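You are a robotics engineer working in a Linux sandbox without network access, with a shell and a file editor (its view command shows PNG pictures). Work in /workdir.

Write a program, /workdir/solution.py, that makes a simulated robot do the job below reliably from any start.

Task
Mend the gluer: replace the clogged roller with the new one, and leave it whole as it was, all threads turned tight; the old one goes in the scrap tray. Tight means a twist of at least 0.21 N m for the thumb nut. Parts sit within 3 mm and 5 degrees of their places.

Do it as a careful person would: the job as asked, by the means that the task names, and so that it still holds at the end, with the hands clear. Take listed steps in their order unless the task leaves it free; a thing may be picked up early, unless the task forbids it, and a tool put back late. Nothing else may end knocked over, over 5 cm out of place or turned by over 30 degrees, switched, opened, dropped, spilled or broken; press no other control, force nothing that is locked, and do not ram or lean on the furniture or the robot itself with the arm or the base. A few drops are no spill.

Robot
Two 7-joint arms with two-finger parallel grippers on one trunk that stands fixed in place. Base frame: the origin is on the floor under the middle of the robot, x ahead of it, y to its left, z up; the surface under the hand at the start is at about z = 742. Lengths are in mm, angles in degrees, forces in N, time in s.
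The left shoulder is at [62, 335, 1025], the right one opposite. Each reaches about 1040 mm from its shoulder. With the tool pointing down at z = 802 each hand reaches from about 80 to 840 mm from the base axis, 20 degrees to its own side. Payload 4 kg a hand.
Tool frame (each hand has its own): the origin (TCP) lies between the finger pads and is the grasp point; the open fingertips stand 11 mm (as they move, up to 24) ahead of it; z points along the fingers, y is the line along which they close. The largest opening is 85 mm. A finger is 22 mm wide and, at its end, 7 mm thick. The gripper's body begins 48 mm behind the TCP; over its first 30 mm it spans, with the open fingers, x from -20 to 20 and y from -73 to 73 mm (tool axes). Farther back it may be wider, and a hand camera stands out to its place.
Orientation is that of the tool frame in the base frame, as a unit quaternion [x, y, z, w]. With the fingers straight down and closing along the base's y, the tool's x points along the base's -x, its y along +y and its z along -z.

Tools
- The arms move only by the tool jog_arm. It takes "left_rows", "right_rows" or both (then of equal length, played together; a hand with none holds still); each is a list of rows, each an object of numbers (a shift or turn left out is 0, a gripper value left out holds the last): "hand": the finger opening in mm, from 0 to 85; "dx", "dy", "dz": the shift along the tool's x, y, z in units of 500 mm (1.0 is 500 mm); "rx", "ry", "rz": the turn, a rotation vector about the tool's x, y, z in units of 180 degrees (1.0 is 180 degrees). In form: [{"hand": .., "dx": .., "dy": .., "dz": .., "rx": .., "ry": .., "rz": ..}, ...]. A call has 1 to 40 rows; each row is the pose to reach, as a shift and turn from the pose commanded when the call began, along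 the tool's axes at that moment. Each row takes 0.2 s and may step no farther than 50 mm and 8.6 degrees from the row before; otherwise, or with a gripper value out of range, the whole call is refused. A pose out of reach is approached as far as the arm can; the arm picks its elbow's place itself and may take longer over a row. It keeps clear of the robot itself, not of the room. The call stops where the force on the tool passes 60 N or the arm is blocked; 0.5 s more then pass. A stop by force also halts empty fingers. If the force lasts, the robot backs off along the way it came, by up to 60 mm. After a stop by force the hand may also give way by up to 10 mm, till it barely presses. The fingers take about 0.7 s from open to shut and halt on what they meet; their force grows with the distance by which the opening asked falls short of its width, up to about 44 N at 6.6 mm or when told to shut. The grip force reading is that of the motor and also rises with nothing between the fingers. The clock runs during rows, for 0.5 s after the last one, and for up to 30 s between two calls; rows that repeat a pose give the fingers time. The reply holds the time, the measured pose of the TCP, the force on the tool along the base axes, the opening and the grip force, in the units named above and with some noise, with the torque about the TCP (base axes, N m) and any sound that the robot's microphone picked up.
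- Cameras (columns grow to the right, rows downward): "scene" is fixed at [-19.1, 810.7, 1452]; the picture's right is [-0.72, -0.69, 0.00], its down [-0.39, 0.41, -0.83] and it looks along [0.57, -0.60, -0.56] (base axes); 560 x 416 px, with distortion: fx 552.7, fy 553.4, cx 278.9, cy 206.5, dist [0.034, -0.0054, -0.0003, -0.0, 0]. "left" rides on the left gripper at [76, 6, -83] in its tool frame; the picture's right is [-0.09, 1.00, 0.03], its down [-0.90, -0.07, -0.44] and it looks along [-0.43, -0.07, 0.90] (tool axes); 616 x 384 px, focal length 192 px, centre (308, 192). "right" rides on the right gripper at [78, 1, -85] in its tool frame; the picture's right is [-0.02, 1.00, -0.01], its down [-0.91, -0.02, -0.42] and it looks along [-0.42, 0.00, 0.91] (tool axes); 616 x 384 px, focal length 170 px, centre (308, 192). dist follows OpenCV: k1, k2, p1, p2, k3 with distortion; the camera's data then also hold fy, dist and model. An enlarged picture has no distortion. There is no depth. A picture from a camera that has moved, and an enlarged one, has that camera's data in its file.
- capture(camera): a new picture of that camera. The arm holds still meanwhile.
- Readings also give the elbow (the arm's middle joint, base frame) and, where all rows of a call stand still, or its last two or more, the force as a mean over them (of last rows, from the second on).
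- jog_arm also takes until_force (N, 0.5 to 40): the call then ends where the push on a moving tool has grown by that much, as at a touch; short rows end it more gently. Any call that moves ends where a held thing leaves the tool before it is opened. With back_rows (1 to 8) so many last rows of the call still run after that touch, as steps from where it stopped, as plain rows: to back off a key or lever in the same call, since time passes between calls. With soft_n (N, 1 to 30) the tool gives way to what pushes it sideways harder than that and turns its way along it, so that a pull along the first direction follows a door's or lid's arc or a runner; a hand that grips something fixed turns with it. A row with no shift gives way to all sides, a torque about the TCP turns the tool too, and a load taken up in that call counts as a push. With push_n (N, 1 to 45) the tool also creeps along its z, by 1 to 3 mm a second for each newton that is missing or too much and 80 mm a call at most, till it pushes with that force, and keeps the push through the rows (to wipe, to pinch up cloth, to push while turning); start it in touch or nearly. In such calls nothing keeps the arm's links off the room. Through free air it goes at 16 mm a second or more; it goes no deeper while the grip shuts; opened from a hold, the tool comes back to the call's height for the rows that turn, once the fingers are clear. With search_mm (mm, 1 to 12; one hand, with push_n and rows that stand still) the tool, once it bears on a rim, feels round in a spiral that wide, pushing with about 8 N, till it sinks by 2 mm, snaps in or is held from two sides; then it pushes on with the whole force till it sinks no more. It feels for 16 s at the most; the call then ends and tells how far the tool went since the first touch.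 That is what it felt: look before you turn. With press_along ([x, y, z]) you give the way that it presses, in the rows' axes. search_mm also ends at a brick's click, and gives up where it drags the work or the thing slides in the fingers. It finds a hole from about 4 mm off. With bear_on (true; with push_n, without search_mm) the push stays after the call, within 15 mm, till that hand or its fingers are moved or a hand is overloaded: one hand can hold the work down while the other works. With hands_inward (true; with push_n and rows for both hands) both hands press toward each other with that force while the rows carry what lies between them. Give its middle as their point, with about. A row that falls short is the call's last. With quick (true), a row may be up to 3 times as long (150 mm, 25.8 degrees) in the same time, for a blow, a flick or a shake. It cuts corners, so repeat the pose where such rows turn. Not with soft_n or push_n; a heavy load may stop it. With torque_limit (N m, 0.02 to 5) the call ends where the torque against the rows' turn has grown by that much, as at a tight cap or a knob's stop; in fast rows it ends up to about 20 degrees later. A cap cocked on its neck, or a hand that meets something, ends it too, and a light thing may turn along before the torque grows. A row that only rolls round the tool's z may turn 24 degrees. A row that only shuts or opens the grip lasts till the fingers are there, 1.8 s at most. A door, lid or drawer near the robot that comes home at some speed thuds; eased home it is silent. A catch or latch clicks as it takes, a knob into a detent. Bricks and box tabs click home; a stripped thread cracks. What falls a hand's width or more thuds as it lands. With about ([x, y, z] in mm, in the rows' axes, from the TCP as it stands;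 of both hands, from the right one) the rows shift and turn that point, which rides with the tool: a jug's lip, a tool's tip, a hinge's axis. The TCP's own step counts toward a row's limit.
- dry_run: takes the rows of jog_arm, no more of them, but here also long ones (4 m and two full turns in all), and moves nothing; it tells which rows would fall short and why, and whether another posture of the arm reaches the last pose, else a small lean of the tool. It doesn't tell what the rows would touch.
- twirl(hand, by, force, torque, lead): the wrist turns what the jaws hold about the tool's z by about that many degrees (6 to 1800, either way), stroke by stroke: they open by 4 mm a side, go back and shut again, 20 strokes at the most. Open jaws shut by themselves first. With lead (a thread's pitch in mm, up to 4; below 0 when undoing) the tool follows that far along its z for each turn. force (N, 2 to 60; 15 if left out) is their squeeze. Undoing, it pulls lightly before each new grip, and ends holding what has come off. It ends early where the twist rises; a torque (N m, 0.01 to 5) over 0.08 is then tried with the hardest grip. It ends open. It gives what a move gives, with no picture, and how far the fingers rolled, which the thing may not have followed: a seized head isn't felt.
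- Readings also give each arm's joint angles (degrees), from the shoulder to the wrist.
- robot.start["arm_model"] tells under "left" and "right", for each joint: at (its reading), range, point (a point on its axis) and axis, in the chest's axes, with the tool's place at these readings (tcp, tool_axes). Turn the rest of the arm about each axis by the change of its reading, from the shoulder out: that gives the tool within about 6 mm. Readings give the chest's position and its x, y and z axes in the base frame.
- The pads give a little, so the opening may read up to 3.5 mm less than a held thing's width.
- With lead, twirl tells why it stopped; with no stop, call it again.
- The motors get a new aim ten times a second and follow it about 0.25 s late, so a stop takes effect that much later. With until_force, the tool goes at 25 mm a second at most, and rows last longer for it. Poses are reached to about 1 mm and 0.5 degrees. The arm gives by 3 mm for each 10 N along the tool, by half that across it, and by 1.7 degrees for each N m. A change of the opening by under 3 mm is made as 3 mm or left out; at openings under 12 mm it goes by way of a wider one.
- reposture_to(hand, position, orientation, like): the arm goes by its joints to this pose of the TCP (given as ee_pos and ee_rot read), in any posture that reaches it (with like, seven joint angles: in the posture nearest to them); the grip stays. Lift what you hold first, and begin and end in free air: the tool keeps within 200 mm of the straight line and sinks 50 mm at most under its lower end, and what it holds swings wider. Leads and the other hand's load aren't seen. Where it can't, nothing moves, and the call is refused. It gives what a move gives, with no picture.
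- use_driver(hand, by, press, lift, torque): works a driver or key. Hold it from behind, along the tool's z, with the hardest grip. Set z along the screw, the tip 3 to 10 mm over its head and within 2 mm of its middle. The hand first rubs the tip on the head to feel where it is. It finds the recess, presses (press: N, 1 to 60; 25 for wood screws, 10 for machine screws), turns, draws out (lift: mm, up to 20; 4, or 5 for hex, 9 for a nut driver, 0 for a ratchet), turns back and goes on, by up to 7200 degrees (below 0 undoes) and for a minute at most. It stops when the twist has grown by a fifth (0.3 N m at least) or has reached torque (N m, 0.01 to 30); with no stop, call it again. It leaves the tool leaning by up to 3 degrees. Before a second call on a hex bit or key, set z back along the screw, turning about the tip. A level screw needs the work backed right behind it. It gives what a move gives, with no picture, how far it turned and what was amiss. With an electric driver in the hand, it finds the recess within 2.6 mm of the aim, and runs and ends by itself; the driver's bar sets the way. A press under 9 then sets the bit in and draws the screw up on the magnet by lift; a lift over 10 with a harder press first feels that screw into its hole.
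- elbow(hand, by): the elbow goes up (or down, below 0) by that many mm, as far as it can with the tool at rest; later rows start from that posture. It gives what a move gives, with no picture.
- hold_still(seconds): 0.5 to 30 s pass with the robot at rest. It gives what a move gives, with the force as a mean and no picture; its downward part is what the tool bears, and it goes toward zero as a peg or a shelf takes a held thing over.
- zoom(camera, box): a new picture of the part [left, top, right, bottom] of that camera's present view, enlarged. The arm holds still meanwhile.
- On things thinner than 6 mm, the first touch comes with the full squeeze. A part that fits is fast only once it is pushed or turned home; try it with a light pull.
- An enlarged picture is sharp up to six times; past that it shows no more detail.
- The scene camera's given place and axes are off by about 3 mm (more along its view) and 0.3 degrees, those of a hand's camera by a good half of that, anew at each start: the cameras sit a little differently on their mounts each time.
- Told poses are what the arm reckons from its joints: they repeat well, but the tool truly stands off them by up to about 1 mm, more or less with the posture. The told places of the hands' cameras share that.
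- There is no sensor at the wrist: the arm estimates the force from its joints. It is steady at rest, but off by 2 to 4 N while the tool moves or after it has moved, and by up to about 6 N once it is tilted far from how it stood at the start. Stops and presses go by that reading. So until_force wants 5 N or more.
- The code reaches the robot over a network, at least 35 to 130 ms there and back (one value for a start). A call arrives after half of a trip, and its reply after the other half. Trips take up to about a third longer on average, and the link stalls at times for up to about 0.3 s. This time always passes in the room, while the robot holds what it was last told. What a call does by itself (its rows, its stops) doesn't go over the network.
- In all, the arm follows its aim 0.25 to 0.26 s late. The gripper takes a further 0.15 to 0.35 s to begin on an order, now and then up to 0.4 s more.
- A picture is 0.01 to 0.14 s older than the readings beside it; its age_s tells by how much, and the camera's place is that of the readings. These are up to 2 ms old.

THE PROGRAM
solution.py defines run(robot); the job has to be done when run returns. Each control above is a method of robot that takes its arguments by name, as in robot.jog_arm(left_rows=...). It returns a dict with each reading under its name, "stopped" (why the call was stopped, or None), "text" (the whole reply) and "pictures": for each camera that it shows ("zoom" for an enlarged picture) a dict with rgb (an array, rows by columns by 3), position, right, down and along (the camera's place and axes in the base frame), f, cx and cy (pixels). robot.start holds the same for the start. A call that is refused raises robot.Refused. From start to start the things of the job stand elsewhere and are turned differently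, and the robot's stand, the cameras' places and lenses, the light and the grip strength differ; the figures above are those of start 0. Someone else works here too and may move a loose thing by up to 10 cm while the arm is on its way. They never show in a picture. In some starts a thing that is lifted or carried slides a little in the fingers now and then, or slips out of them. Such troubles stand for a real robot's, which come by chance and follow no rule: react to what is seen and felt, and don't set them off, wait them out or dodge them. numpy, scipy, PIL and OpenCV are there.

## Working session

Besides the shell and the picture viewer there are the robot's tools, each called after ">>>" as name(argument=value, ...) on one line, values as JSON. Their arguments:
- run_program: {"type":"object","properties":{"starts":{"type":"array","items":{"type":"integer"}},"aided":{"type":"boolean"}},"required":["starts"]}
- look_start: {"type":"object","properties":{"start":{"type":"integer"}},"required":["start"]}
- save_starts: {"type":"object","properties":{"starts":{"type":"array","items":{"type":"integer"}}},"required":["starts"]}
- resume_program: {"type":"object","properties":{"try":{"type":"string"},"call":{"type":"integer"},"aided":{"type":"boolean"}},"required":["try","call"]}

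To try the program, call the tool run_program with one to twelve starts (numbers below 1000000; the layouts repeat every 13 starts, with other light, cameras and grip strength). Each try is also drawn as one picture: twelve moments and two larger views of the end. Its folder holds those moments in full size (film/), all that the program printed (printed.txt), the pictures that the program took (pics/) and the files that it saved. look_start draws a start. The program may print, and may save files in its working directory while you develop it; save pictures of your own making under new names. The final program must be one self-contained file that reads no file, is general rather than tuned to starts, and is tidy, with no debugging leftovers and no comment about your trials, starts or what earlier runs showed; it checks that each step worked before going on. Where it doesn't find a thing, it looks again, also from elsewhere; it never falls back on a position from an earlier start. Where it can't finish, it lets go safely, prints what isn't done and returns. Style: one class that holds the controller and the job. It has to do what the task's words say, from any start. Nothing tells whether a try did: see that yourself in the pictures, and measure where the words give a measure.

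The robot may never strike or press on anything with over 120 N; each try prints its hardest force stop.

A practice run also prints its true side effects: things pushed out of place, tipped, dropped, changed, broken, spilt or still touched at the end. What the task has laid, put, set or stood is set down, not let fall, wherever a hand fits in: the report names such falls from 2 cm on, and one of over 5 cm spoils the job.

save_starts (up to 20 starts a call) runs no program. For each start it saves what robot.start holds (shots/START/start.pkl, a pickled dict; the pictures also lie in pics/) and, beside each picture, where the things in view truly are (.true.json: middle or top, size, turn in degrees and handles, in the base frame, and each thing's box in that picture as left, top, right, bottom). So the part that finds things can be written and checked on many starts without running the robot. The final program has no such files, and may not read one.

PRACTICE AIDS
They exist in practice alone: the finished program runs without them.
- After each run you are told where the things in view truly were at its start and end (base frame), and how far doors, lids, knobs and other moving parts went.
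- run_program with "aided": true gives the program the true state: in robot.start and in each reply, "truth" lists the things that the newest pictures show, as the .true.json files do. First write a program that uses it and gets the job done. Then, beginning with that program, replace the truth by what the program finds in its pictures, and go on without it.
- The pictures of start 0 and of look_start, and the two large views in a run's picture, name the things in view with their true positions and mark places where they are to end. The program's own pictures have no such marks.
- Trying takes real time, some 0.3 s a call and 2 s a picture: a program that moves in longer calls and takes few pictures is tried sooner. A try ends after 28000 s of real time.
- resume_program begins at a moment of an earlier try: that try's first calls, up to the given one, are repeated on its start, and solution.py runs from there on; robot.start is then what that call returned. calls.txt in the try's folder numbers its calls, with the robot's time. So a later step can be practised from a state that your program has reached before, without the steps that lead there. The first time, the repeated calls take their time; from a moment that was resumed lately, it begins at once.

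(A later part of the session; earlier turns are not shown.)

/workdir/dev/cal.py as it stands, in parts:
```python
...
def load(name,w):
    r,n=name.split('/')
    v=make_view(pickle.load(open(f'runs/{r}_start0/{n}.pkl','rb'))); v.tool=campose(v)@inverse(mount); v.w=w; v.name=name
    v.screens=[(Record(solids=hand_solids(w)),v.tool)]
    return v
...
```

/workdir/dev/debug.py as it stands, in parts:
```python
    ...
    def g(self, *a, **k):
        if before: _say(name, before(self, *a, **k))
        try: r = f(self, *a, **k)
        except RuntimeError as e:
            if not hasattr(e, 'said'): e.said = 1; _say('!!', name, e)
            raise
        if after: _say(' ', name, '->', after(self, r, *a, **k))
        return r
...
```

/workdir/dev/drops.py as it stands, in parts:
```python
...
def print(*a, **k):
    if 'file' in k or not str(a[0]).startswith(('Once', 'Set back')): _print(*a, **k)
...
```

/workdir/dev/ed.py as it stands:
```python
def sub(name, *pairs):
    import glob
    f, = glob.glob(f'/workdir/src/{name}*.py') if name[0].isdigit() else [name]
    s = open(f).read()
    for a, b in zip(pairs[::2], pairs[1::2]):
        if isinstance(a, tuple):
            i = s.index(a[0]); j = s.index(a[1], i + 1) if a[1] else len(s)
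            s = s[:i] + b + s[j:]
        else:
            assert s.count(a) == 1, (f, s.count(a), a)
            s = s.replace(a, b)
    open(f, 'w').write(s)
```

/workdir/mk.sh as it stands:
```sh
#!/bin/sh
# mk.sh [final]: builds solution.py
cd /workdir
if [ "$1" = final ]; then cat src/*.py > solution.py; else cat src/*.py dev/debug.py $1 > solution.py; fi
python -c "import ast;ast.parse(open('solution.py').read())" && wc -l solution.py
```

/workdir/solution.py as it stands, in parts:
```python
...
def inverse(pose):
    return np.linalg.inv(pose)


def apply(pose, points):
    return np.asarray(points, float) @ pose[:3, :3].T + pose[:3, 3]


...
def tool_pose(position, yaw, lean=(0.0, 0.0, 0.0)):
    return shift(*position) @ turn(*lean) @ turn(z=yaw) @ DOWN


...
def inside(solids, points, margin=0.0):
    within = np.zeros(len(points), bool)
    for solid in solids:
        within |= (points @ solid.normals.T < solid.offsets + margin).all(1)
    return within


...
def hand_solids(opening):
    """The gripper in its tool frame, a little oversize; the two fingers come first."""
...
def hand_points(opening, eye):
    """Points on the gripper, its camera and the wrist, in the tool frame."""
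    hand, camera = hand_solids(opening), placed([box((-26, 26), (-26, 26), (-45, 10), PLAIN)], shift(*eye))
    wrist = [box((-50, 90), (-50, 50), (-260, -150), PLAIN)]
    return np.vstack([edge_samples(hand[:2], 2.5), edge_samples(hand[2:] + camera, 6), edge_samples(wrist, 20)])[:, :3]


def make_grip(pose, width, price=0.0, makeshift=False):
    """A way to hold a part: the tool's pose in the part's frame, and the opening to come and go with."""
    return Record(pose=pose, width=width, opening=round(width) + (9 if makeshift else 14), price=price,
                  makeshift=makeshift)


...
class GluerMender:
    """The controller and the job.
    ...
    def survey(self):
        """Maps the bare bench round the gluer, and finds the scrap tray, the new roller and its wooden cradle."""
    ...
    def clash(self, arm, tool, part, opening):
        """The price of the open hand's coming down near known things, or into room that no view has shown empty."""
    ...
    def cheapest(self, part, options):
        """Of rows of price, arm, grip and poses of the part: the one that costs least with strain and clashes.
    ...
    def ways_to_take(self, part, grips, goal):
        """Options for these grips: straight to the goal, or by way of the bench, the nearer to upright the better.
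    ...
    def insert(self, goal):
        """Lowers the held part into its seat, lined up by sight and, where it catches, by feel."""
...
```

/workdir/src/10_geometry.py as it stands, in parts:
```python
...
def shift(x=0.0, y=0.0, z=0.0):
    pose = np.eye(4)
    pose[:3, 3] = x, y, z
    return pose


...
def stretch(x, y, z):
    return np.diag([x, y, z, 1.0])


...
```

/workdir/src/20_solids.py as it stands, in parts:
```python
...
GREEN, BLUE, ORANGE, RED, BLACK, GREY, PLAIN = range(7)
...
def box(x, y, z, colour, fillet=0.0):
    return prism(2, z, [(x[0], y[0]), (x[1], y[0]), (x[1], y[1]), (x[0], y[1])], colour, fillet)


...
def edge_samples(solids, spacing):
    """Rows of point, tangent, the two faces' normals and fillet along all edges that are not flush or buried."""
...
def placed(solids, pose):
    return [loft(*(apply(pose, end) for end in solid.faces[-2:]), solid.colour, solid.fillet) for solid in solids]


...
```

View /workdir/runs/030_start77/film.png

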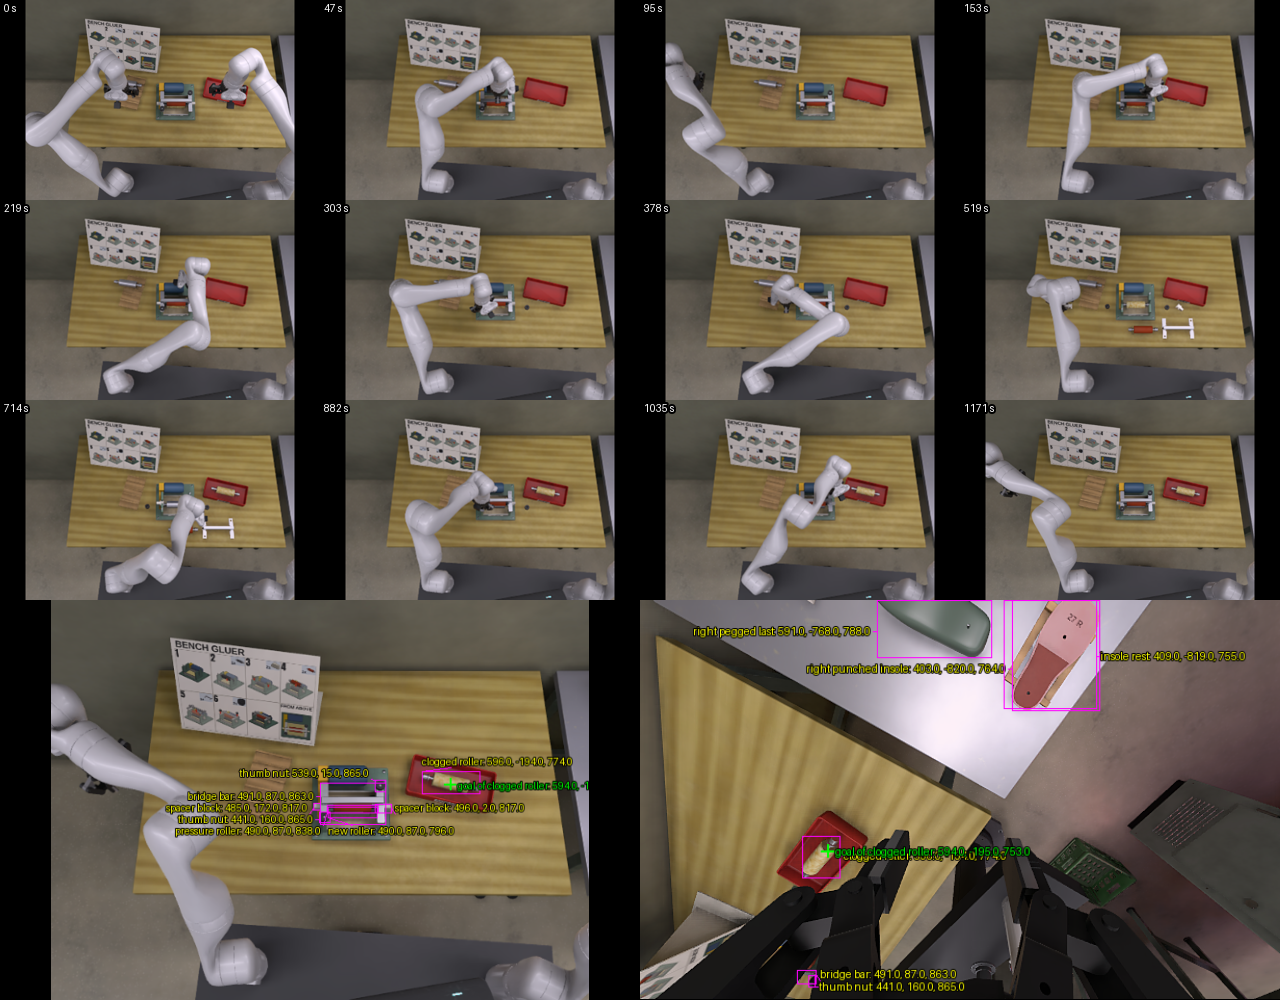

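```bash
cd /workdir && cat src/20_solids.py | sed -n 1,100p && cat > /tmp/c1.py <<'EOF'
import sys; sys.path.insert(0,'/workdir')
from solution import *
import pickle
s=pickle.load(open('/workdir/runs/029_start64/survey.pkl','rb'))
print(type(s), s.keys() if isinstance(s,dict) else [type(x) for x in s])
EOF
python /tmp/c1.py; grep -m3 -i "gluer" runs/029_start64/log.txt | cut -c1-220
```

```text
# --------------------------------------------------------------------------------------------------- solid models

GREEN, BLUE, ORANGE, RED, BLACK, GREY, PLAIN = range(7)


def loft(lower, upper, colour, fillet=0.0):
    """The convex solid between two polygons with equally many corners."""
    lower, upper = np.asarray(lower, float), np.asarray(upper, float)
    count = len(lower)
    after = np.roll(np.arange(count), -1)
    faces = [np.array([lower[i], lower[j], upper[j], upper[i]]) for i, j in enumerate(after)] + [lower, upper]
    corners = np.vstack([lower, upper])
    normals = unit(np.array([np.cross(face, np.roll(face, -1, axis=0)).sum(0) for face in faces]))
    middles = np.array([face.mean(0) for face in faces])
    normals *= np.sign(((middles - corners.mean(0)) * normals).sum(1))[:, None]
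    edges = []
    for i, j in enumerate(after):
        edges += [(lower[i], lower[j], i, count), (upper[i], upper[j], i, count + 1), (lower[j], upper[j], i, j)]
    return Record(faces=faces, normals=normals, offsets=(normals * middles).sum(1), edges=edges, corners=corners,
                  colour=colour, fillet=fillet)


def ring(axis, level, polygon):
    return np.insert(np.asarray(polygon, float), axis, level, axis=1)


def prism(axis, span, polygon, colour, fillet=0.0):
    return loft(ring(axis, span[0], polygon), ring(axis, span[1], polygon), colour, fillet)


def box(x, y, z, colour, fillet=0.0):
    return prism(2, z, [(x[0], y[0]), (x[1], y[0]), (x[1], y[1]), (x[0], y[1])], colour, fillet)


def circle(radius, sides):
    angles = np.arange(sides) * 2 * np.pi / sides
    return radius * np.column_stack([np.cos(angles), np.sin(angles)])


def turned(axis, span, radii, colour, centre=(0.0, 0.0), sides=32):
    """A cylinder (one radius) or a cone (two)."""
    ends = [ring(axis, level, circle(radius, sides) + centre) for level, radius in zip(span, np.resize(radii, 2))]
    return loft(*ends, colour)


def inside(solids, points, margin=0.0):
    within = np.zeros(len(points), bool)
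    for solid in solids:
        within |= (points @ solid.normals.T < solid.offsets + margin).all(1)
    return within


def edge_samples(solids, spacing):
    """Rows of point, tangent, the two faces' normals and fillet along all edges that are not flush or buried."""
    rows = []
    for solid in solids:
        for start, end, first, second in solid.edges:
            count = max(1, round(length(end - start) / spacing))
            rest = np.r_[unit(end - start), solid.normals[first], solid.normals[second], solid.fillet]
            points = start + np.outer((np.arange(count) + 0.5) / count, end - start)
            rows.append(np.hstack([points, np.tile(rest, (count, 1))]))
    rows = np.vstack(rows)
    point, first, second = rows[:, :3], rows[:, 6:9], rows[:, 9:12]
    cosine = (first * second).sum(1, keepdims=True)
    flush = np.zeros(len(rows), bool)
    for one, other in ((first, second), (second, first)):
        beyond = point + 0.2 * unit(other - cosine * one)
        flush |= inside(solids, beyond - 0.03 * one) & ~inside(solids, beyond + 0.03 * one)
    return rows[~flush | (cosine[:, 0] > 0.8)]


def face_samples(solids, spacing):
    """Rows of point, normal and colour, spread over the faces that have a telling colour."""
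    random = np.random.default_rng(0)
    rows = [np.empty((0, 7))]
    for solid in solids:
        for face, normal in zip(solid.faces if solid.colour != PLAIN else [], solid.normals):
            area = length(np.cross(face, np.roll(face, -1, axis=0)).sum(0)) / 2
            count = int(area / spacing ** 2 + random.random())
            a, b = random.uniform(0.08, 0.92, (2, count, 1))
            p, q, r, s = face[np.arange(4) * len(face) // 4]
            points = (1 - b) * ((1 - a) * p + a * q) + b * ((1 - a) * s + a * r)
            rows.append(np.hstack([points, np.tile(np.r_[normal, solid.colour], (count, 1))]))
    return np.vstack(rows)


def placed(solids, pose):
    return [loft(*(apply(pose, end) for end in solid.faces[-2:]), solid.colour, solid.fillet) for solid in solids]


def make_shape(solids, spacing, scale=1.0):
    solids = placed(solids, stretch(scale, scale, scale))
    return Record(solids=solids, edges=edge_samples(solids, spacing), faces=face_samples(solids, 3 * spacing),
                  corners=np.vstack([solid.corners for solid in solids]))


def apart(shape, first, second):
    """How far two poses of a shape differ, be it turned in a way that leaves it the same."""
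    return KDTree(apply(first, shape.corners)).query(apply(second, shape.corners))[0].max()

<class 'dict'> dict_keys(['arms', 'arm', 'held', 'gluer', 'tray', 'parts', 'map', 'surveyed', 'retries', 'random', 'overviews'])
[338 594]   f20 seat gluer 0.65 d [-0.1 -0.  -0.1  0.  -0.  -0. ]
[367 638]   f24 seat gluer 0.67 d [-0.2  0.1 -0.1 -0.  -0.1  0. ]
[394 681]   f28 seat gluer 0.64 d [ 0.  -0.3  0.   0.1  0.1  0. ]
```

View /workdir/runs/030_start82/film.png

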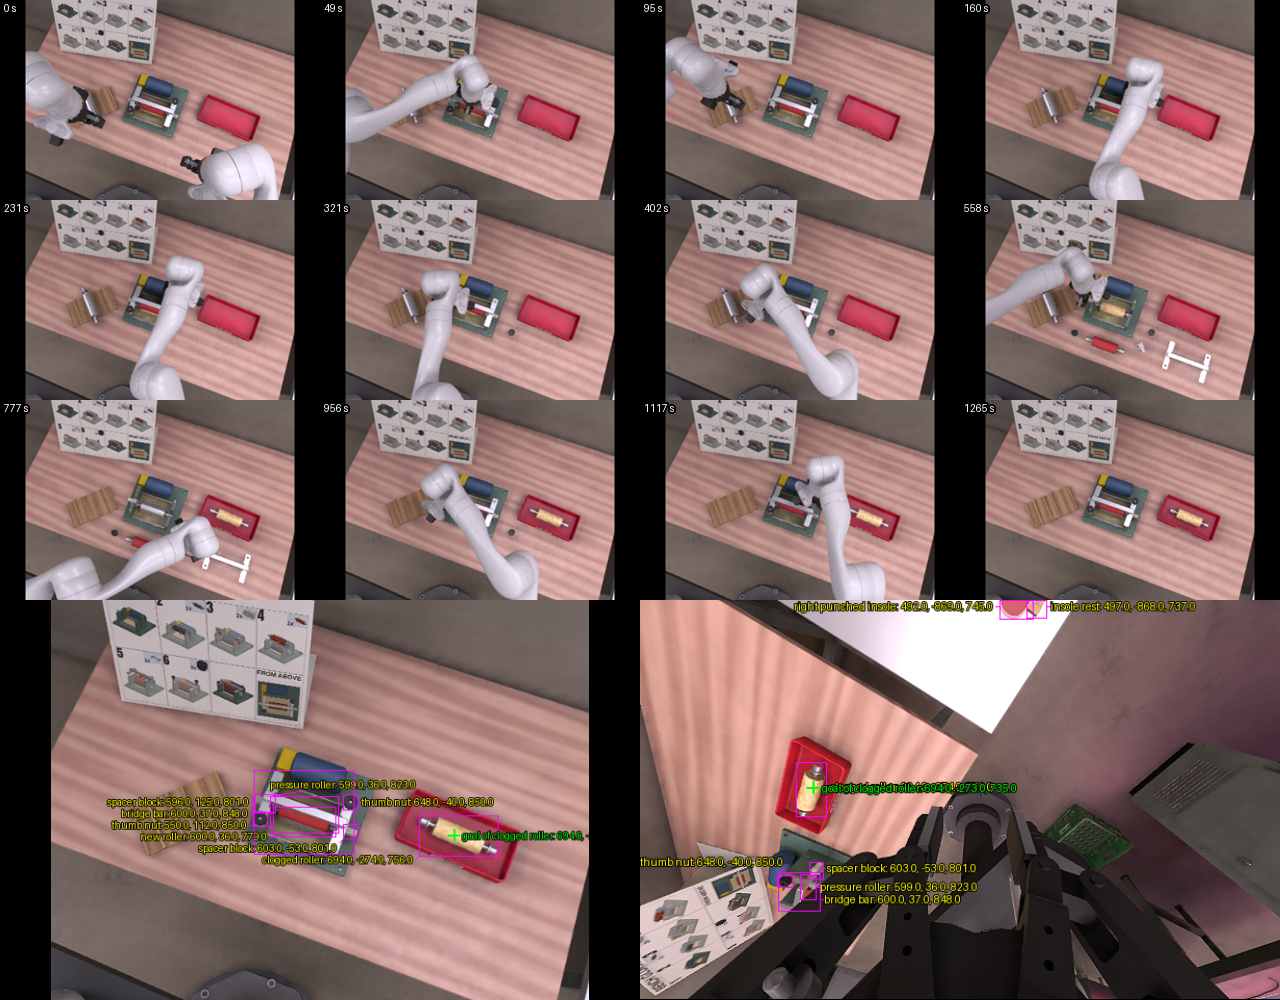

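```bash
cd /workdir && cat > /tmp/c1.py <<'EOF'
import sys; sys.path.insert(0,'/workdir')
from solution import *
import pickle, time
s=pickle.load(open('/workdir/runs/029_start64/survey.pkl','rb'))
m=GluerMender.__new__(GluerMender); m.__dict__.update(s)
sp=m.parts['left spacer']; nut=m.parts['left nut']; m.parts['new roller'].lost=True
print('spacer extent', apply(sp.pose,sp.shape.corners).min(0).round(), apply(sp.pose,sp.shape.corners).max(0).round())
for z in (800,795,790,787.2,779):
    tool=tool_pose(np.array([479.8,247.8,z]),3.6)
    pts=apply(inverse(tool)@sp.pose, sp.shape.edges[:,:3])
    print(z,'spacer points inside hand solids',inside(hand_solids(40),pts).sum(),' clash',round(m.clash(m.arms[0],tool,nut,40),1))
t=time.time()
print([ (y,round(m.clash(m.arms[0],tool_pose(np.array([479.8,247.8,779]),y),nut,40),0)) for y in range(-86,100,15)], time.time()-t)
print(len(hand_points(40,tuple(m.arms[0].lens.eye))))
EOF
python /tmp/c1.py
```

```text
spacer extent [471. 151. 805.] [500. 193. 829.]Traceback (most recent call last):
  File "/tmp/c1.py", line 11, in <module>
    print(z,'spacer points inside hand solids',inside(hand_solids(40),pts).sum(),' clash',round(m.clash(m.arms[0],tool,nut,40),1))
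                                                                                                ~~~~~~~^^^^^^^^^^^^^^^^^^^^^^^
  File "/workdir/solution.py", line 1274, in clash
    unknown &= sample(view.wood, project(view, points[None])[0])[0] < 0.5
                      ^^^^^^^^^
AttributeError: 'dict' object has no attribute 'wood'
```

```bash
cd /workdir && sed -i "s/m.__dict__.update(s)/m.__dict__.update(s); m.overviews=[]/" /tmp/c1.py && python /tmp/c1.py
```

```text
spacer extent [471. 151. 805.] [500. 193. 829.]
800 spacer points inside hand solids 0  clash 16.1
795 spacer points inside hand solids 0  clash 14.9
790 spacer points inside hand solids 0  clash 12.9
787.2 spacer points inside hand solids 16  clash 12.9
779 spacer points inside hand solids 39  clash 12.5
[(-86, np.float64(450.0)), (-71, inf), (-56, np.float64(417.0)), (-41, np.float64(404.0)), (-26, np.float64(20.0)), (-11, np.float64(365.0)), (4, np.float64(13.0)), (19, np.float64(368.0)), (34, np.float64(25.0)), (49, np.float64(15.0)), (64, np.float64(15.0)), (79, np.float64(15.0)), (94, np.float64(15.0))] 0.026080846786499023
910
```

```bash
cd /workdir && cat > /tmp/e2.py <<'EOF'
import sys; sys.path.insert(0,'/workdir/dev')
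from ed import sub
sub('30', ('''    """Points on the gripper, its camera and the wrist, in the tool frame."""''', '''def make_grip'''),
'''    """Points on the gripper, its camera and the wrist, in the tool frame: on their edges, and in lines between."""
    hand, camera = hand_solids(opening), placed([box((-26, 26), (-26, 26), (-45, 10), PLAIN)], shift(*eye))
    body = hand[2:] + camera + placed(hand[2:4], stretch(0.3, 1, 1))
    wrist = [box((-50, 90), (-50, 50), (-260, -150), PLAIN)]
    return np.vstack([edge_samples(hand[:2], 2.5), edge_samples(body, 6), edge_samples(wrist, 20)])[:, :3]


''')
EOF
python /tmp/e2.py && ./mk.sh final && python /tmp/c1.py
```

```text
1707 solution.py
spacer extent [471. 151. 805.] [500. 193. 829.]
800 spacer points inside hand solids 0  clash 16.2
795 spacer points inside hand solids 0  clash 15.1
790 spacer points inside hand solids 0  clash 13.1
787.2 spacer points inside hand solids 16  clash 13.1
779 spacer points inside hand solids 39  clash 12.8
[(-86, np.float64(451.0)), (-71, inf), (-56, np.float64(418.0)), (-41, np.float64(405.0)), (-26, np.float64(20.0)), (-11, np.float64(365.0)), (4, np.float64(13.0)), (19, np.float64(368.0)), (34, np.float64(25.0)), (49, np.float64(15.0)), (64, np.float64(15.0)), (79, np.float64(15.0)), (94, np.float64(15.0))] 0.025973796844482422
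958
```

```bash
cd /workdir && cat > /tmp/e2.py <<'EOF'
import sys; sys.path.insert(0,'/workdir/dev')
from ed import sub
sub('30', ('''    """Points on the gripper, its camera and the wrist, in the tool frame:''', '''def make_grip'''),
'''    """Points on the gripper, its camera and the wrist, in the tool frame: on their edges, and in lines between."""
    hand, camera = hand_solids(opening), placed([box((-26, 26), (-26, 26), (-45, 10), PLAIN)], shift(*eye))
    ribs, wrist = placed(hand[2:4], stretch(0.3, 1, 1)), [box((-50, 90), (-50, 50), (-260, -150), PLAIN)]
    return np.vstack([edge_samples(solids, spacing)[:, :3]
                      for solids, spacing in ((hand[:2], 2.5), (hand[2:] + camera, 6), (ribs, 8), (wrist, 20))])


''')
EOF
python /tmp/e2.py && ./mk.sh final && python /tmp/c1.py && cat > /tmp/c2.py <<'EOF'
import sys; sys.path.insert(0,'/workdir')
import solution as new, good_030 as old, pickle, glob, numpy as np
for f in sorted(glob.glob('/workdir/runs/029_start*/survey.pkl')):
    out=[]
    for mod in (old,new):
        s=pickle.load(open(f,'rb')); m=mod.GluerMender.__new__(mod.GluerMender); m.__dict__.update(s); m.overviews=[]
        row=[]
        for name in ['new roller',*reversed(['clogged roller',*mod.STACK])]:
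            p=m.parts[name]
            grips=[mod.make_grip(t@g.pose,g.width,g.price) for g in p.grips for t in p.twins]
            c=m.cheapest(p,m.ways_to_take(p,grips,None)); row.append(round(c.price-300))
            p.lost=True
        out.append(row)
    print(f.split('/')[3],*out)
EOF
python /tmp/c2.py
```

```text
1707 solution.py
spacer extent [471. 151. 805.] [500. 193. 829.]
800 spacer points inside hand solids 0  clash 16.7
795 spacer points inside hand solids 0  clash 25.2
790 spacer points inside hand solids 0  clash 23.3
787.2 spacer points inside hand solids 16  clash 23.0
779 spacer points inside hand solids 39  clash 347.6
[(-86, np.float64(450.0)), (-71, inf), (-56, np.float64(417.0)), (-41, np.float64(405.0)), (-26, np.float64(20.0)), (-11, np.float64(365.0)), (4, np.float64(348.0)), (19, np.float64(368.0)), (34, np.float64(25.0)), (49, np.float64(15.0)), (64, np.float64(15.0)), (79, np.float64(15.0)), (94, np.float64(15.0))] 0.0321500301361084
1022
029_start64 [28, 0, 0, 2, 2, 28, 17, 2] [29, 0, 0, 2, 2, 27, 17, 2]
029_start65 [53, 0, 0, 2, 2, 18, 12, 4] [53, 0, 0, 2, 2, 18, 12, 4]
029_start66 [17, 15, 15, 14, 14, 12, 27, 9] [17, 15, 15, 14, 14, 12, 27, 9]
029_start67 [28, 15, 0, 1, 1, 27, 12, 1] [29, 15, 0, 1, 1, 27, 12, 1]
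029_start68 [34, 0, 0, 2, 2, 16, 12, 2] [35, 0, 0, 2, 2, 16, 12, 2]
029_start69 [29, 15, 0, 2, 2, 21, 12, 2] [30, 15, 0, 2, 2, 21, 12, 2]
029_start70 [30, 0, 0, 2, 2, 16, 14, 2] [30, 0, 0, 2, 2, 16, 13, 2]
029_start71 [34, 32, 0, 14, 14, 27, 12, 9] [34, 32, 0, 14, 14, 27, 12, 9]
029_start72 [26, 0, 0, 2, 2, 14, 16, 2] [27, 0, 0, 2, 2, 13, 16, 2]
029_start73 [14, 2, 0, 2, 2, 13, 13, 2] [15, 2, 0, 2, 2, 13, 13, 2]
029_start74 [33, 0, 0, 3, 3, 14, 14, 3] [34, 0, 0, 3, 3, 14, 14, 3]
029_start76 [42, 1, 0, 2, 2, 21, 13, 2] [42, 1, 0, 2, 2, 21, 13, 2]
```

>>> run_program(starts=[88,89,90,91,92,93,94,95,96,97,98,99])

```text
start 88: the program ran to its end; ended at 1102 s after 624 calls; force stops 0; side effects: none; picture: runs/031_start88/film.png
truly, at the start (base frame, mm): new roller middle [479.0, 192.0, 759.0], turned 179.0 degrees; pressure roller middle [491.0, 37.0, 828.0], turned -93.0 degrees; spacer block middle [487.0, -49.0, 807.0], turned -93.0 degrees; spacer block middle [495.0, 124.0, 807.0], turned 87.0 degrees; bridge bar middle [492.0, 37.0, 854.0], turned -93.0 degrees; thumb nut middle [533.0, -40.0, 857.0], turned 168.0 degrees; thumb nut middle [450.0, 115.0, 856.0], turned -10.0 degrees; clogged roller middle [491.0, 37.0, 786.0], turned -93.0 degrees; scrap tray top [565.0, -233.0, 742.0], turned -84.0 degrees; scrap tray middle [565.0, -233.0, 757.0], turned -84.0 degrees; roller cradle middle [552.0, 333.0, 744.0], turned -79.0 degrees
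truly, at the end (base frame, mm): new roller middle [491.0, 38.0, 786.0], turned -92.0 degrees; pressure roller middle [492.0, 38.0, 828.0], turned -92.0 degrees; spacer block middle [488.0, -49.0, 807.0], turned -93.0 degrees; spacer block middle [496.0, 124.0, 807.0], turned 87.0 degrees; bridge bar middle [492.0, 38.0, 853.0], turned -92.0 degrees; thumb nut middle [533.0, -40.0, 855.0], turned -80.0 degrees; thumb nut middle [450.0, 115.0, 855.0], turned -88.0 degrees; clogged roller middle [566.0, -232.0, 763.0], turned -84.0 degrees; scrap tray top [565.0, -233.0, 742.0], turned -84.0 degrees; right pegged last middle [502.0, -824.0, 778.0], turned 0.0 degrees; right punched insole middle [310.0, -856.0, 754.0], turned -91.0 degrees; left pegged last middle [498.0, -919.0, 778.0], turned -6.0 degrees; insole rest middle [315.0, -856.0, 745.0], turned -3.0 degrees
Once more: the left nut slipped out of the fingers.
Once more: the clogged roller slipped out of the fingers.
The gluer is mended.

start 89: the program ran to its end; ended at 1049 s after 575 calls; force stops 0; side effects: none; picture: runs/031_start89/film.png
truly, at the start (base frame, mm): new roller middle [403.0, 372.0, 767.0], turned -32.0 degrees; pressure roller middle [547.0, 393.0, 842.0], turned -52.0 degrees; spacer block middle [606.0, 319.0, 819.0], turned -52.0 degrees; spacer block middle [489.0, 467.0, 819.0], turned 128.0 degrees; bridge bar middle [548.0, 393.0, 870.0], turned -52.0 degrees; thumb nut middle [638.0, 359.0, 873.0], turned -23.0 degrees; thumb nut middle [458.0, 428.0, 873.0], turned -6.0 degrees; clogged roller middle [548.0, 393.0, 795.0], turned -52.0 degrees; scrap tray top [800.0, 254.0, 747.0], turned -52.0 degrees; roller cradle middle [357.0, 682.0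, 750.0], turned -4.0 degrees; leaflet middle [611.0, 869.0, 886.0], turned -53.0 degrees
truly, at the end (base frame, mm): new roller middle [548.0, 394.0, 795.0], turned -52.0 degrees; pressure roller middle [548.0, 393.0, 842.0], turned -52.0 degrees; spacer block middle [607.0, 319.0, 819.0], turned -52.0 degrees; spacer block middle [489.0, 468.0, 819.0], turned 128.0 degrees; bridge bar middle [549.0, 393.0, 870.0], turned -52.0 degrees; thumb nut middle [638.0, 359.0, 872.0], turned -107.0 degrees; thumb nut middle [458.0, 428.0, 872.0], turned 8.0 degrees; clogged roller middle [801.0, 255.0, 770.0], turned -52.0 degrees; scrap tray top [800.0, 254.0, 747.0], turned -52.0 degrees; roller cradle middle [357.0, 682.0, 750.0], turned -4.0 degrees; leaflet middle [611.0, 869.0, 886.0], turned -53.0 degrees
The gluer is mended.

start 90: the program ran to its end; ended at 1071 s after 603 calls; force stops 0; side effects: none; picture: runs/031_start90/film.png
truly, at the start (base frame, mm): new roller middle [607.0, 370.0, 776.0], turned 84.0 degrees; pressure roller middle [490.0, 88.0, 838.0], turned -86.0 degrees; spacer block middle [495.0, 2.0, 817.0], turned -86.0 degrees; spacer block middle [484.0, 173.0, 817.0], turned 94.0 degrees; bridge bar middle [490.0, 88.0, 863.0], turned -86.0 degrees; thumb nut middle [539.0, 16.0, 866.0], turned -34.0 degrees; thumb nut middle [441.0, 160.0, 866.0], turned 79.0 degrees; clogged roller middle [490.0, 88.0, 796.0], turned -86.0 degrees; scrap tray top [594.0, -194.0, 753.0], turned -100.0 degrees; scrap tray middle [594.0, -194.0, 768.0], turned -100.0 degrees; roller cradle middle [563.0, 342.0, 755.0], turned -100.0 degrees
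truly, at the end (base frame, mm): new roller middle [490.0, 87.0, 796.0], turned 94.0 degrees; pressure roller middle [490.0, 87.0, 838.0], turned -86.0 degrees; spacer block middle [495.0, 2.0, 817.0], turned -86.0 degrees; spacer block middle [485.0, 173.0, 817.0], turned 94.0 degrees; bridge bar middle [491.0, 87.0, 863.0], turned -86.0 degrees; thumb nut middle [539.0, 16.0, 865.0], turned -15.0 degrees; thumb nut middle [441.0, 160.0, 865.0], turned 50.0 degrees; clogged roller middle [595.0, -195.0, 774.0], turned 80.0 degrees; scrap tray top [594.0, -194.0, 753.0], turned -100.0 degrees; right pegged last middle [591.0, -768.0, 788.0], turned 7.0 degrees; right punched insole middle [403.0, -820.0, 764.0], turned -84.0 degrees; insole rest middle [409.0, -819.0, 755.0], turned 4.0 degrees
The gluer is mended.

start 91: the program ran to its end; ended at 1041 s after 589 calls; force stops 0; side effects: none; picture: runs/031_start91/film.png
truly, at the start (base frame, mm): new roller middle [411.0, 304.0, 763.0], turned -180.0 degrees; pressure roller middle [450.0, 155.0, 833.0], turned -90.0 degrees; spacer block middle [451.0, 68.0, 811.0], turned -90.0 degrees; spacer block middle [450.0, 242.0, 811.0], turned 90.0 degrees; bridge bar middle [451.0, 155.0, 858.0], turned -90.0 degrees; thumb nut middle [496.0, 78.0, 860.0], turned -90.0 degrees; thumb nut middle [405.0, 231.0, 861.0], turned -1.0 degrees; clogged roller middle [451.0, 155.0, 789.0], turned -90.0 degrees; scrap tray top [522.0, -133.0, 746.0], turned -101.0 degrees; roller cradle middle [498.0, 482.0, 748.0], turned -101.0 degrees; scrap tray middle [522.0, -133.0, 761.0], turned -101.0 degrees; leaflet middle [739.0, 380.0, 866.0], turned -91.0 degrees
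truly, at the end (base frame, mm): new roller middle [451.0, 155.0, 789.0], turned 90.0 degrees; pressure roller middle [451.0, 155.0, 833.0], turned -90.0 degrees; spacer block middle [451.0, 67.0, 811.0], turned -90.0 degrees; spacer block middle [450.0, 243.0, 811.0], turned 90.0 degrees; bridge bar middle [450.0, 154.0, 858.0], turned -90.0 degrees; thumb nut middle [496.0, 78.0, 860.0], turned -89.0 degrees; thumb nut middle [405.0, 231.0, 860.0], turned -61.0 degrees; clogged roller middle [522.0, -133.0, 767.0], turned 79.0 degrees; scrap tray top [522.0, -133.0, 746.0], turned -101.0 degrees; right pegged last middle [501.0, -705.0, 782.0], turned 3.0 degrees; left pegged last middle [502.0, -800.0, 782.0], turned -3.0 degrees; roller cradle middle [498.0, 482.0, 748.0], turned -101.0 degrees; right punched insole middle [311.0, -746.0, 758.0], turned -88.0 degrees; insole rest middle [316.0, -746.0, 749.0], turned 0.0 degrees
The gluer is mended.

start 92: the program ran to its end; ended at 1267 s after 666 calls; force stops 0; side effects: none; picture: runs/031_start92/film.png
truly, at the start (base frame, mm): new roller middle [427.0, 155.0, 767.0], turned -86.0 degrees; pressure roller middle [601.0, 96.0, 837.0], turned -89.0 degrees; spacer block middle [603.0, 8.0, 816.0], turned -89.0 degrees; spacer block middle [600.0, 184.0, 816.0], turned 91.0 degrees; bridge bar middle [602.0, 96.0, 863.0], turned -89.0 degrees; thumb nut middle [649.0, 20.0, 865.0], turned -89.0 degrees; thumb nut middle [555.0, 172.0, 866.0], turned -146.0 degrees; clogged roller middle [602.0, 96.0, 794.0], turned -89.0 degrees; scrap tray top [717.0, -172.0, 750.0], turned -99.0 degrees; roller cradle middle [598.0, 421.0, 752.0], turned -63.0 degrees
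truly, at the end (base frame, mm): new roller middle [602.0, 96.0, 794.0], turned -89.0 degrees; pressure roller middle [601.0, 95.0, 837.0], turned -89.0 degrees; spacer block middle [604.0, 8.0, 816.0], turned -89.0 degrees; spacer block middle [601.0, 185.0, 816.0], turned 91.0 degrees; bridge bar middle [602.0, 95.0, 863.0], turned -89.0 degrees; thumb nut middle [649.0, 20.0, 865.0], turned 134.0 degrees; thumb nut middle [555.0, 172.0, 865.0], turned -145.0 degrees; clogged roller middle [717.0, -172.0, 771.0], turned 81.0 degrees; scrap tray top [717.0, -172.0, 750.0], turned -99.0 degrees; right punched insole middle [476.0, -807.0, 761.0], turned -87.0 degrees; insole rest middle [482.0, -806.0, 752.0], turned 1.0 degrees; right pegged last middle [666.0, -763.0, 781.0], turned 4.0 degrees; roller cradle middle [598.0, 421.0, 752.0], turned -63.0 degrees
Once more: the left nut slipped out of the fingers.
The gluer is mended.

start 93: the program ran to its end; ended at 1070 s after 599 calls; force stops 0; side effects: none; picture: runs/031_start93/film.png
truly, at the start (base frame, mm): new roller middle [572.0, 193.0, 760.0], turned 68.0 degrees; pressure roller middle [527.0, -100.0, 827.0], turned -91.0 degrees; spacer block middle [525.0, -191.0, 804.0], turned -91.0 degrees; spacer block middle [528.0, -8.0, 804.0], turned 89.0 degrees; bridge bar middle [527.0, -100.0, 854.0], turned -91.0 degrees; thumb nut middle [574.0, -181.0, 856.0], turned 33.0 degrees; thumb nut middle [481.0, -18.0, 856.0], turned 98.0 degrees; clogged roller middle [527.0, -100.0, 782.0], turned -91.0 degrees; scrap tray top [633.0, -402.0, 736.0], turned -72.0 degrees; scrap tray middle [633.0, -402.0, 751.0], turned -72.0 degrees; roller cradle middle [572.0, 193.0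, 738.0], turned -112.0 degrees
truly, at the end (base frame, mm): new roller middle [527.0, -100.0, 782.0], turned -91.0 degrees; pressure roller middle [527.0, -99.0, 827.0], turned -91.0 degrees; spacer block middle [525.0, -192.0, 804.0], turned -91.0 degrees; spacer block middle [529.0, -7.0, 804.0], turned 89.0 degrees; bridge bar middle [528.0, -99.0, 854.0], turned -91.0 degrees; thumb nut middle [574.0, -181.0, 856.0], turned -154.0 degrees; thumb nut middle [481.0, -18.0, 856.0], turned 6.0 degrees; clogged roller middle [634.0, -401.0, 758.0], turned -73.0 degrees; scrap tray top [633.0, -402.0, 736.0], turned -72.0 degrees
The gluer is mended.

start 94: the program ran to its end; ended at 1050 s after 590 calls; force stops 0; side effects: none; picture: runs/031_start94/film.png
truly, at the start (base frame, mm): new roller middle [389.0, 318.0, 763.0], turned -98.0 degrees; pressure roller middle [502.0, 114.0, 832.0], turned -96.0 degrees; spacer block middle [494.0, 28.0, 810.0], turned -96.0 degrees; spacer block middle [511.0, 200.0, 810.0], turned 84.0 degrees; bridge bar middle [503.0, 114.0, 857.0], turned -96.0 degrees; thumb nut middle [540.0, 34.0, 859.0], turned 33.0 degrees; thumb nut middle [465.0, 194.0, 859.0], turned -96.0 degrees; clogged roller middle [502.0, 114.0, 789.0], turned -96.0 degrees; scrap tray top [543.0, -184.0, 745.0], turned -111.0 degrees; scrap tray middle [543.0, -184.0, 759.0], turned -111.0 degrees
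truly, at the end (base frame, mm): new roller middle [502.0, 113.0, 789.0], turned -96.0 degrees; pressure roller middle [502.0, 113.0, 832.0], turned -96.0 degrees; spacer block middle [494.0, 27.0, 810.0], turned -96.0 degrees; spacer block middle [512.0, 200.0, 810.0], turned 84.0 degrees; bridge bar middle [503.0, 112.0, 857.0], turned -96.0 degrees; thumb nut middle [540.0, 34.0, 859.0], turned -140.0 degrees; thumb nut middle [465.0, 194.0, 859.0], turned 42.0 degrees; clogged roller middle [542.0, -184.0, 766.0], turned 69.0 degrees; scrap tray top [543.0, -184.0, 745.0], turned -111.0 degrees; right pegged last middle [464.0, -747.0, 780.0], turned -3.0 degrees; left pegged last middle [455.0, -841.0, 780.0], turned -9.0 degrees; right punched insole middle [271.0, -768.0, 757.0], turned -94.0 degrees; insole rest middle [276.0, -768.0, 748.0], turned -6.0 degrees; roller cradle middle [562.0, 424.0, 748.0], turned 42.0 degrees
The gluer is mended.

start 95: the program ran to its end; ended at 1161 s after 625 calls; force stops 0; side effects: none; picture: runs/031_start95/film.png
truly, at the start (base frame, mm): new roller middle [520.0, 294.0, 758.0], turned 47.0 degrees; pressure roller middle [599.0, 37.0, 823.0], turned -88.0 degrees; spacer block middle [602.0, -52.0, 801.0], turned -88.0 degrees; spacer block middle [596.0, 125.0, 801.0], turned 92.0 degrees; bridge bar middle [599.0, 37.0, 848.0], turned -88.0 degrees; thumb nut middle [648.0, -39.0, 850.0], turned -88.0 degrees; thumb nut middle [550.0, 113.0, 850.0], turned -88.0 degrees; clogged roller middle [599.0, 37.0, 779.0], turned -88.0 degrees; scrap tray top [694.0, -273.0, 735.0], turned -92.0 degrees; roller cradle middle [520.0, 294.0, 736.0], turned -133.0 degrees
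truly, at the end (base frame, mm): new roller middle [599.0, 36.0, 779.0], turned -88.0 degrees; pressure roller middle [599.0, 37.0, 823.0], turned -88.0 degrees; spacer block middle [603.0, -53.0, 801.0], turned -88.0 degrees; spacer block middle [596.0, 126.0, 801.0], turned 92.0 degrees; bridge bar middle [600.0, 37.0, 848.0], turned -88.0 degrees; thumb nut middle [648.0, -39.0, 850.0], turned -124.0 degrees; thumb nut middle [550.0, 113.0, 850.0], turned -130.0 degrees; clogged roller middle [694.0, -272.0, 756.0], turned 88.0 degrees; scrap tray top [694.0, -273.0, 735.0], turned -92.0 degrees; right punched insole middle [492.0, -868.0, 745.0], turned -86.0 degrees; insole rest middle [498.0, -868.0, 737.0], turned 2.0 degrees
The gluer is mended.

start 96: the program ran to its end; ended at 1048 s after 576 calls; force stops 0; side effects: none; picture: runs/031_start96/film.png
truly, at the start (base frame, mm): new roller middle [522.0, 583.0, 773.0], turned -117.0 degrees; pressure roller middle [501.0, 214.0, 847.0], turned -89.0 degrees; spacer block middle [503.0, 118.0, 823.0], turned -89.0 degrees; spacer block middle [499.0, 310.0, 823.0], turned 91.0 degrees; bridge bar middle [502.0, 214.0, 875.0], turned -89.0 degrees; thumb nut middle [554.0, 131.0, 878.0], turned -29.0 degrees; thumb nut middle [450.0, 298.0, 877.0], turned -89.0 degrees; clogged roller middle [501.0, 214.0, 799.0], turned -89.0 degrees; scrap tray top [616.0, -89.0, 750.0], turned -80.0 degrees; roller cradle middle [490.0, 460.0, 753.0], turned -126.0 degrees; scrap tray middle [616.0, -89.0, 763.0], turned -80.0 degrees; leaflet middle [793.0, 470.0, 884.0], turned -74.0 degrees
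truly, at the end (base frame, mm): new roller middle [502.0, 213.0, 799.0], turned 91.0 degrees; pressure roller middle [502.0, 214.0, 847.0], turned -88.0 degrees; spacer block middle [503.0, 118.0, 823.0], turned -89.0 degrees; spacer block middle [499.0, 310.0, 822.0], turned 91.0 degrees; bridge bar middle [503.0, 214.0, 875.0], turned -89.0 degrees; thumb nut middle [554.0, 131.0, 877.0], turned -50.0 degrees; thumb nut middle [450.0, 298.0, 877.0], turned 28.0 degrees; clogged roller middle [617.0, -89.0, 773.0], turned -80.0 degrees; scrap tray top [616.0, -89.0, 750.0], turned -80.0 degrees; right pegged last middle [572.0, -644.0, 784.0], turned 4.0 degrees; right punched insole middle [383.0, -689.0, 761.0], turned -87.0 degrees; left pegged last middle [575.0, -739.0, 784.0], turned -2.0 degrees; insole rest middle [388.0, -688.0, 753.0], turned 1.0 degrees; roller cradle middle [490.0, 460.0, 753.0], turned -126.0 degrees; left punched insole middle [393.0, -899.0, 761.0], turned -91.0 degrees; insole rest middle [388.0, -898.0, 753.0], turned 1.0 degrees
Once more: the fingers did not close on the right nut.
The gluer is mended.

start 97: the program ran to its end; ended at 1191 s after 637 calls; force stops 0; side effects: none; picture: runs/031_start97/film.png
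truly, at the start (base frame, mm): new roller middle [749.0, 264.0, 777.0], turned -119.0 degrees; pressure roller middle [651.0, -22.0, 843.0], turned -86.0 degrees; spacer block middle [657.0, -112.0, 821.0], turned -86.0 degrees; spacer block middle [645.0, 68.0, 821.0], turned 94.0 degrees; bridge bar middle [651.0, -22.0, 870.0], turned -86.0 degrees; thumb nut middle [704.0, -98.0, 872.0], turned -86.0 degrees; thumb nut middle [599.0, 54.0, 872.0], turned 143.0 degrees; clogged roller middle [651.0, -22.0, 798.0], turned -86.0 degrees; scrap tray top [763.0, -290.0, 753.0], turned -84.0 degrees; roller cradle middle [687.0, 235.0, 755.0], turned -117.0 degrees
truly, at the end (base frame, mm): new roller middle [651.0, -22.0, 798.0], turned -86.0 degrees; pressure roller middle [651.0, -21.0, 843.0], turned -86.0 degrees; spacer block middle [658.0, -113.0, 821.0], turned -86.0 degrees; spacer block middle [645.0, 69.0, 821.0], turned 94.0 degrees; bridge bar middle [651.0, -21.0, 870.0], turned -86.0 degrees; thumb nut middle [704.0, -98.0, 872.0], turned 135.0 degrees; thumb nut middle [599.0, 54.0, 872.0], turned -115.0 degrees; clogged roller middle [762.0, -289.0, 775.0], turned -84.0 degrees; scrap tray top [763.0, -290.0, 753.0], turned -84.0 degrees
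Once more: the right spacer sits 2.5 mm off its place.
The gluer is mended.

start 98: the program ran to its end; ended at 1238 s after 641 calls; force stops 0; side effects: none; picture: runs/031_start98/film.png
truly, at the start (base frame, mm): new roller middle [558.0, 711.0, 771.0], turned -131.0 degrees; pressure roller middle [509.0, 411.0, 844.0], turned -97.0 degrees; spacer block middle [497.0, 312.0, 820.0], turned -97.0 degrees; spacer block middle [521.0, 510.0, 820.0], turned 83.0 degrees; bridge bar middle [510.0, 411.0, 873.0], turned -97.0 degrees; thumb nut middle [551.0, 317.0, 877.0], turned -159.0 degrees; thumb nut middle [469.0, 504.0, 876.0], turned -97.0 degrees; clogged roller middle [509.0, 411.0, 795.0], turned -97.0 degrees; scrap tray top [583.0, 90.0, 745.0], turned -113.0 degrees; scrap tray middle [583.0, 90.0, 759.0], turned -113.0 degrees
truly, at the end (base frame, mm): new roller middle [510.0, 410.0, 795.0], turned 83.0 degrees; pressure roller middle [509.0, 410.0, 844.0], turned -97.0 degrees; spacer block middle [498.0, 311.0, 820.0], turned -97.0 degrees; spacer block middle [522.0, 510.0, 820.0], turned 83.0 degrees; bridge bar middle [510.0, 410.0, 873.0], turned -97.0 degrees; thumb nut middle [551.0, 317.0, 876.0], turned -179.0 degrees; thumb nut middle [469.0, 504.0, 876.0], turned 176.0 degrees; clogged roller middle [582.0, 90.0, 769.0], turned 67.0 degrees; scrap tray top [583.0, 90.0, 745.0], turned -113.0 degrees; left pegged last middle [447.0, -544.0, 781.0], turned -10.0 degrees; right pegged last middle [459.0, -450.0, 781.0], turned -4.0 degrees; leaflet middle [716.0, -602.0, 878.0], turned -97.0 degrees; roller cradle middle [583.0, 738.0, 747.0], turned -131.0 degrees; left punched insole middle [245.0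, -676.0, 756.0], turned -99.0 degrees; insole rest middle [240.0, -675.0, 747.0], turned -7.0 degrees; right punched insole middle [265.0, -467.0, 756.0], turned -95.0 degrees
The gluer is mended.

start 99: the program ran to its end; ended at 1068 s after 594 calls; force stops 0; side effects: none; picture: runs/031_start99/film.png
truly, at the start (base frame, mm): new roller middle [599.0, 399.0, 766.0], turned 170.0 degrees; pressure roller middle [655.0, 231.0, 837.0], turned -91.0 degrees; spacer block middle [653.0, 143.0, 815.0], turned -91.0 degrees; spacer block middle [657.0, 320.0, 815.0], turned 89.0 degrees; bridge bar middle [655.0, 231.0, 863.0], turned -91.0 degrees; thumb nut middle [700.0, 152.0, 866.0], turned -105.0 degrees; thumb nut middle [611.0, 310.0, 866.0], turned 79.0 degrees; clogged roller middle [655.0, 231.0, 793.0], turned -91.0 degrees; scrap tray top [730.0, -64.0, 748.0], turned -111.0 degrees; roller cradle middle [643.0, 547.0, 751.0], turned 79.0 degrees
truly, at the end (base frame, mm): new roller middle [655.0, 231.0, 793.0], turned -91.0 degrees; pressure roller middle [655.0, 231.0, 837.0], turned -91.0 degrees; spacer block middle [653.0, 142.0, 815.0], turned -91.0 degrees; spacer block middle [657.0, 321.0, 815.0], turned 89.0 degrees; bridge bar middle [655.0, 231.0, 863.0], turned -91.0 degrees; thumb nut middle [700.0, 152.0, 865.0], turned -146.0 degrees; thumb nut middle [611.0, 310.0, 865.0], turned -64.0 degrees; clogged roller middle [731.0, -65.0, 770.0], turned 69.0 degrees; scrap tray top [730.0, -64.0, 748.0], turned -111.0 degrees; right punched insole middle [493.0, -665.0, 759.0], turned -89.0 degrees; insole rest middle [498.0, -665.0, 751.0], turned -1.0 degrees; right pegged last middle [684.0, -630.0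, 783.0], turned 2.0 degrees; left pegged last middle [682.0, -725.0, 783.0], turned -4.0 degrees; roller cradle middle [643.0, 547.0, 751.0], turned 79.0 degrees; left punched insole middle [493.0, -875.0, 759.0], turned -93.0 degrees; insole rest middle [488.0, -875.0, 751.0], turned -1.0 degrees
The gluer is mended.
```

```bash
cd /workdir && cp solution.py good_031.py && for s in 64 65 66 67 68 69 70 71 72 73 74 76; do echo -n "$s: "; grep "twist<tighten" runs/029_start$s/raw.txt | sed -E 's/^([0-9]+) .* M \[ *[-0-9.]+ +[-0-9.]+ +([-0-9.]+) *\].*(stopped).*/\1:\2*/; s/^([0-9]+) .* M \[ *[-0-9.]+ +[-0-9.]+ +([-0-9.]+) *\].*/\1:\2/' | tr '\n' ' '; echo; done; echo; grep -v jog_arm runs/030_start81/calls.txt | tail -8; echo; grep -v jog_arm runs/031_start96/calls.txt | tail -16; ls runs/031_start96/pics | grep png | tail -14
```

```text
64: 541:-0.43* 542:-0.21* 543:-0.04* 616:-0.5* 617:-0.5* 618:-0.39* 
65: 505:-0.28* 506:-0.33* 507:-0.29* 579:-0.27* 580:-0.34* 581:-0.15* 
66: 548:-0.15 556:-0.46* 557:-0.3* 558:-0.25* 634:-0.14 642:-0.38* 643:-0.4* 644:-0.33* 
67: 531:-0.15* 532:-0.01* 533:0.* 606:0.09* 607:-0.24* 608:-0.06* 
68: 526:-0.39* 527:-0.46* 528:-0.27* 599:-0.3* 600:-0.27* 601:-0.23* 
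69: 599:-0.27* 600:-0.28* 601:-0.29* 656:-0.01 683:-0.07* 684:-0.06* 685:0.02* 
70: 491:-0.02* 492:-0.07* 493:-0.38* 562:-0.35* 563:-0.36* 564:0.13* 
71: 542:0.3 550:-0.32* 551:-0.22* 552:-0.32* 631:-0.21* 632:-0.18* 633:-0.21* 
72: 537:0.09 547:-0.19* 548:0.34* 549:0.27* 625:0.28* 626:0.1* 627:0.25* 
73: 537:-0.34* 538:-0.38* 539:-0.21* 610:-0.2* 611:-0.32* 612:-0.28* 
74: 526:0.19* 527:0.15 528:-0.1 538:0.16 548:-0.41* 549:-0.21* 550:-0.28* 628:0.04 638:-0.18* 639:-0.34* 640:-0.26* 
76: 496:0.02* 497:0.12* 498:-0.16* 569:0.03* 570:-0.28* 571:-0.18* 

436 787.9 s zoom
448 803.9 s zoom
452 812.6 s zoom
463 828.3 s zoom
524 952.9 s zoom
528 962.4 s zoom
540 979.8 s zoom
599 1102.5 s zoom

369 660.6 s zoom
381 676.6 s zoom
386 685.7 s zoom
395 699.7 s zoom
407 715.6 s zoom
411 723.7 s zoom
421 738.6 s zoom
476 854.1 s zoom
480 862.9 s zoom
491 881.4 s zoom
494 883.8 s zoom
497 892.5 s zoom
500 894.8 s zoom
504 906.1 s zoom
516 923.8 s zoom
575 1045.2 s zoom
431_zoom.png
441_zoom.png
453_zoom.png
457_zoom.png
468_zoom.png
525_zoom.png
530_zoom.png
541_zoom.png
544_zoom.png
547_zoom.png
550_zoom.png
555_zoom.png
567_zoom.png
628_zoom.png
```

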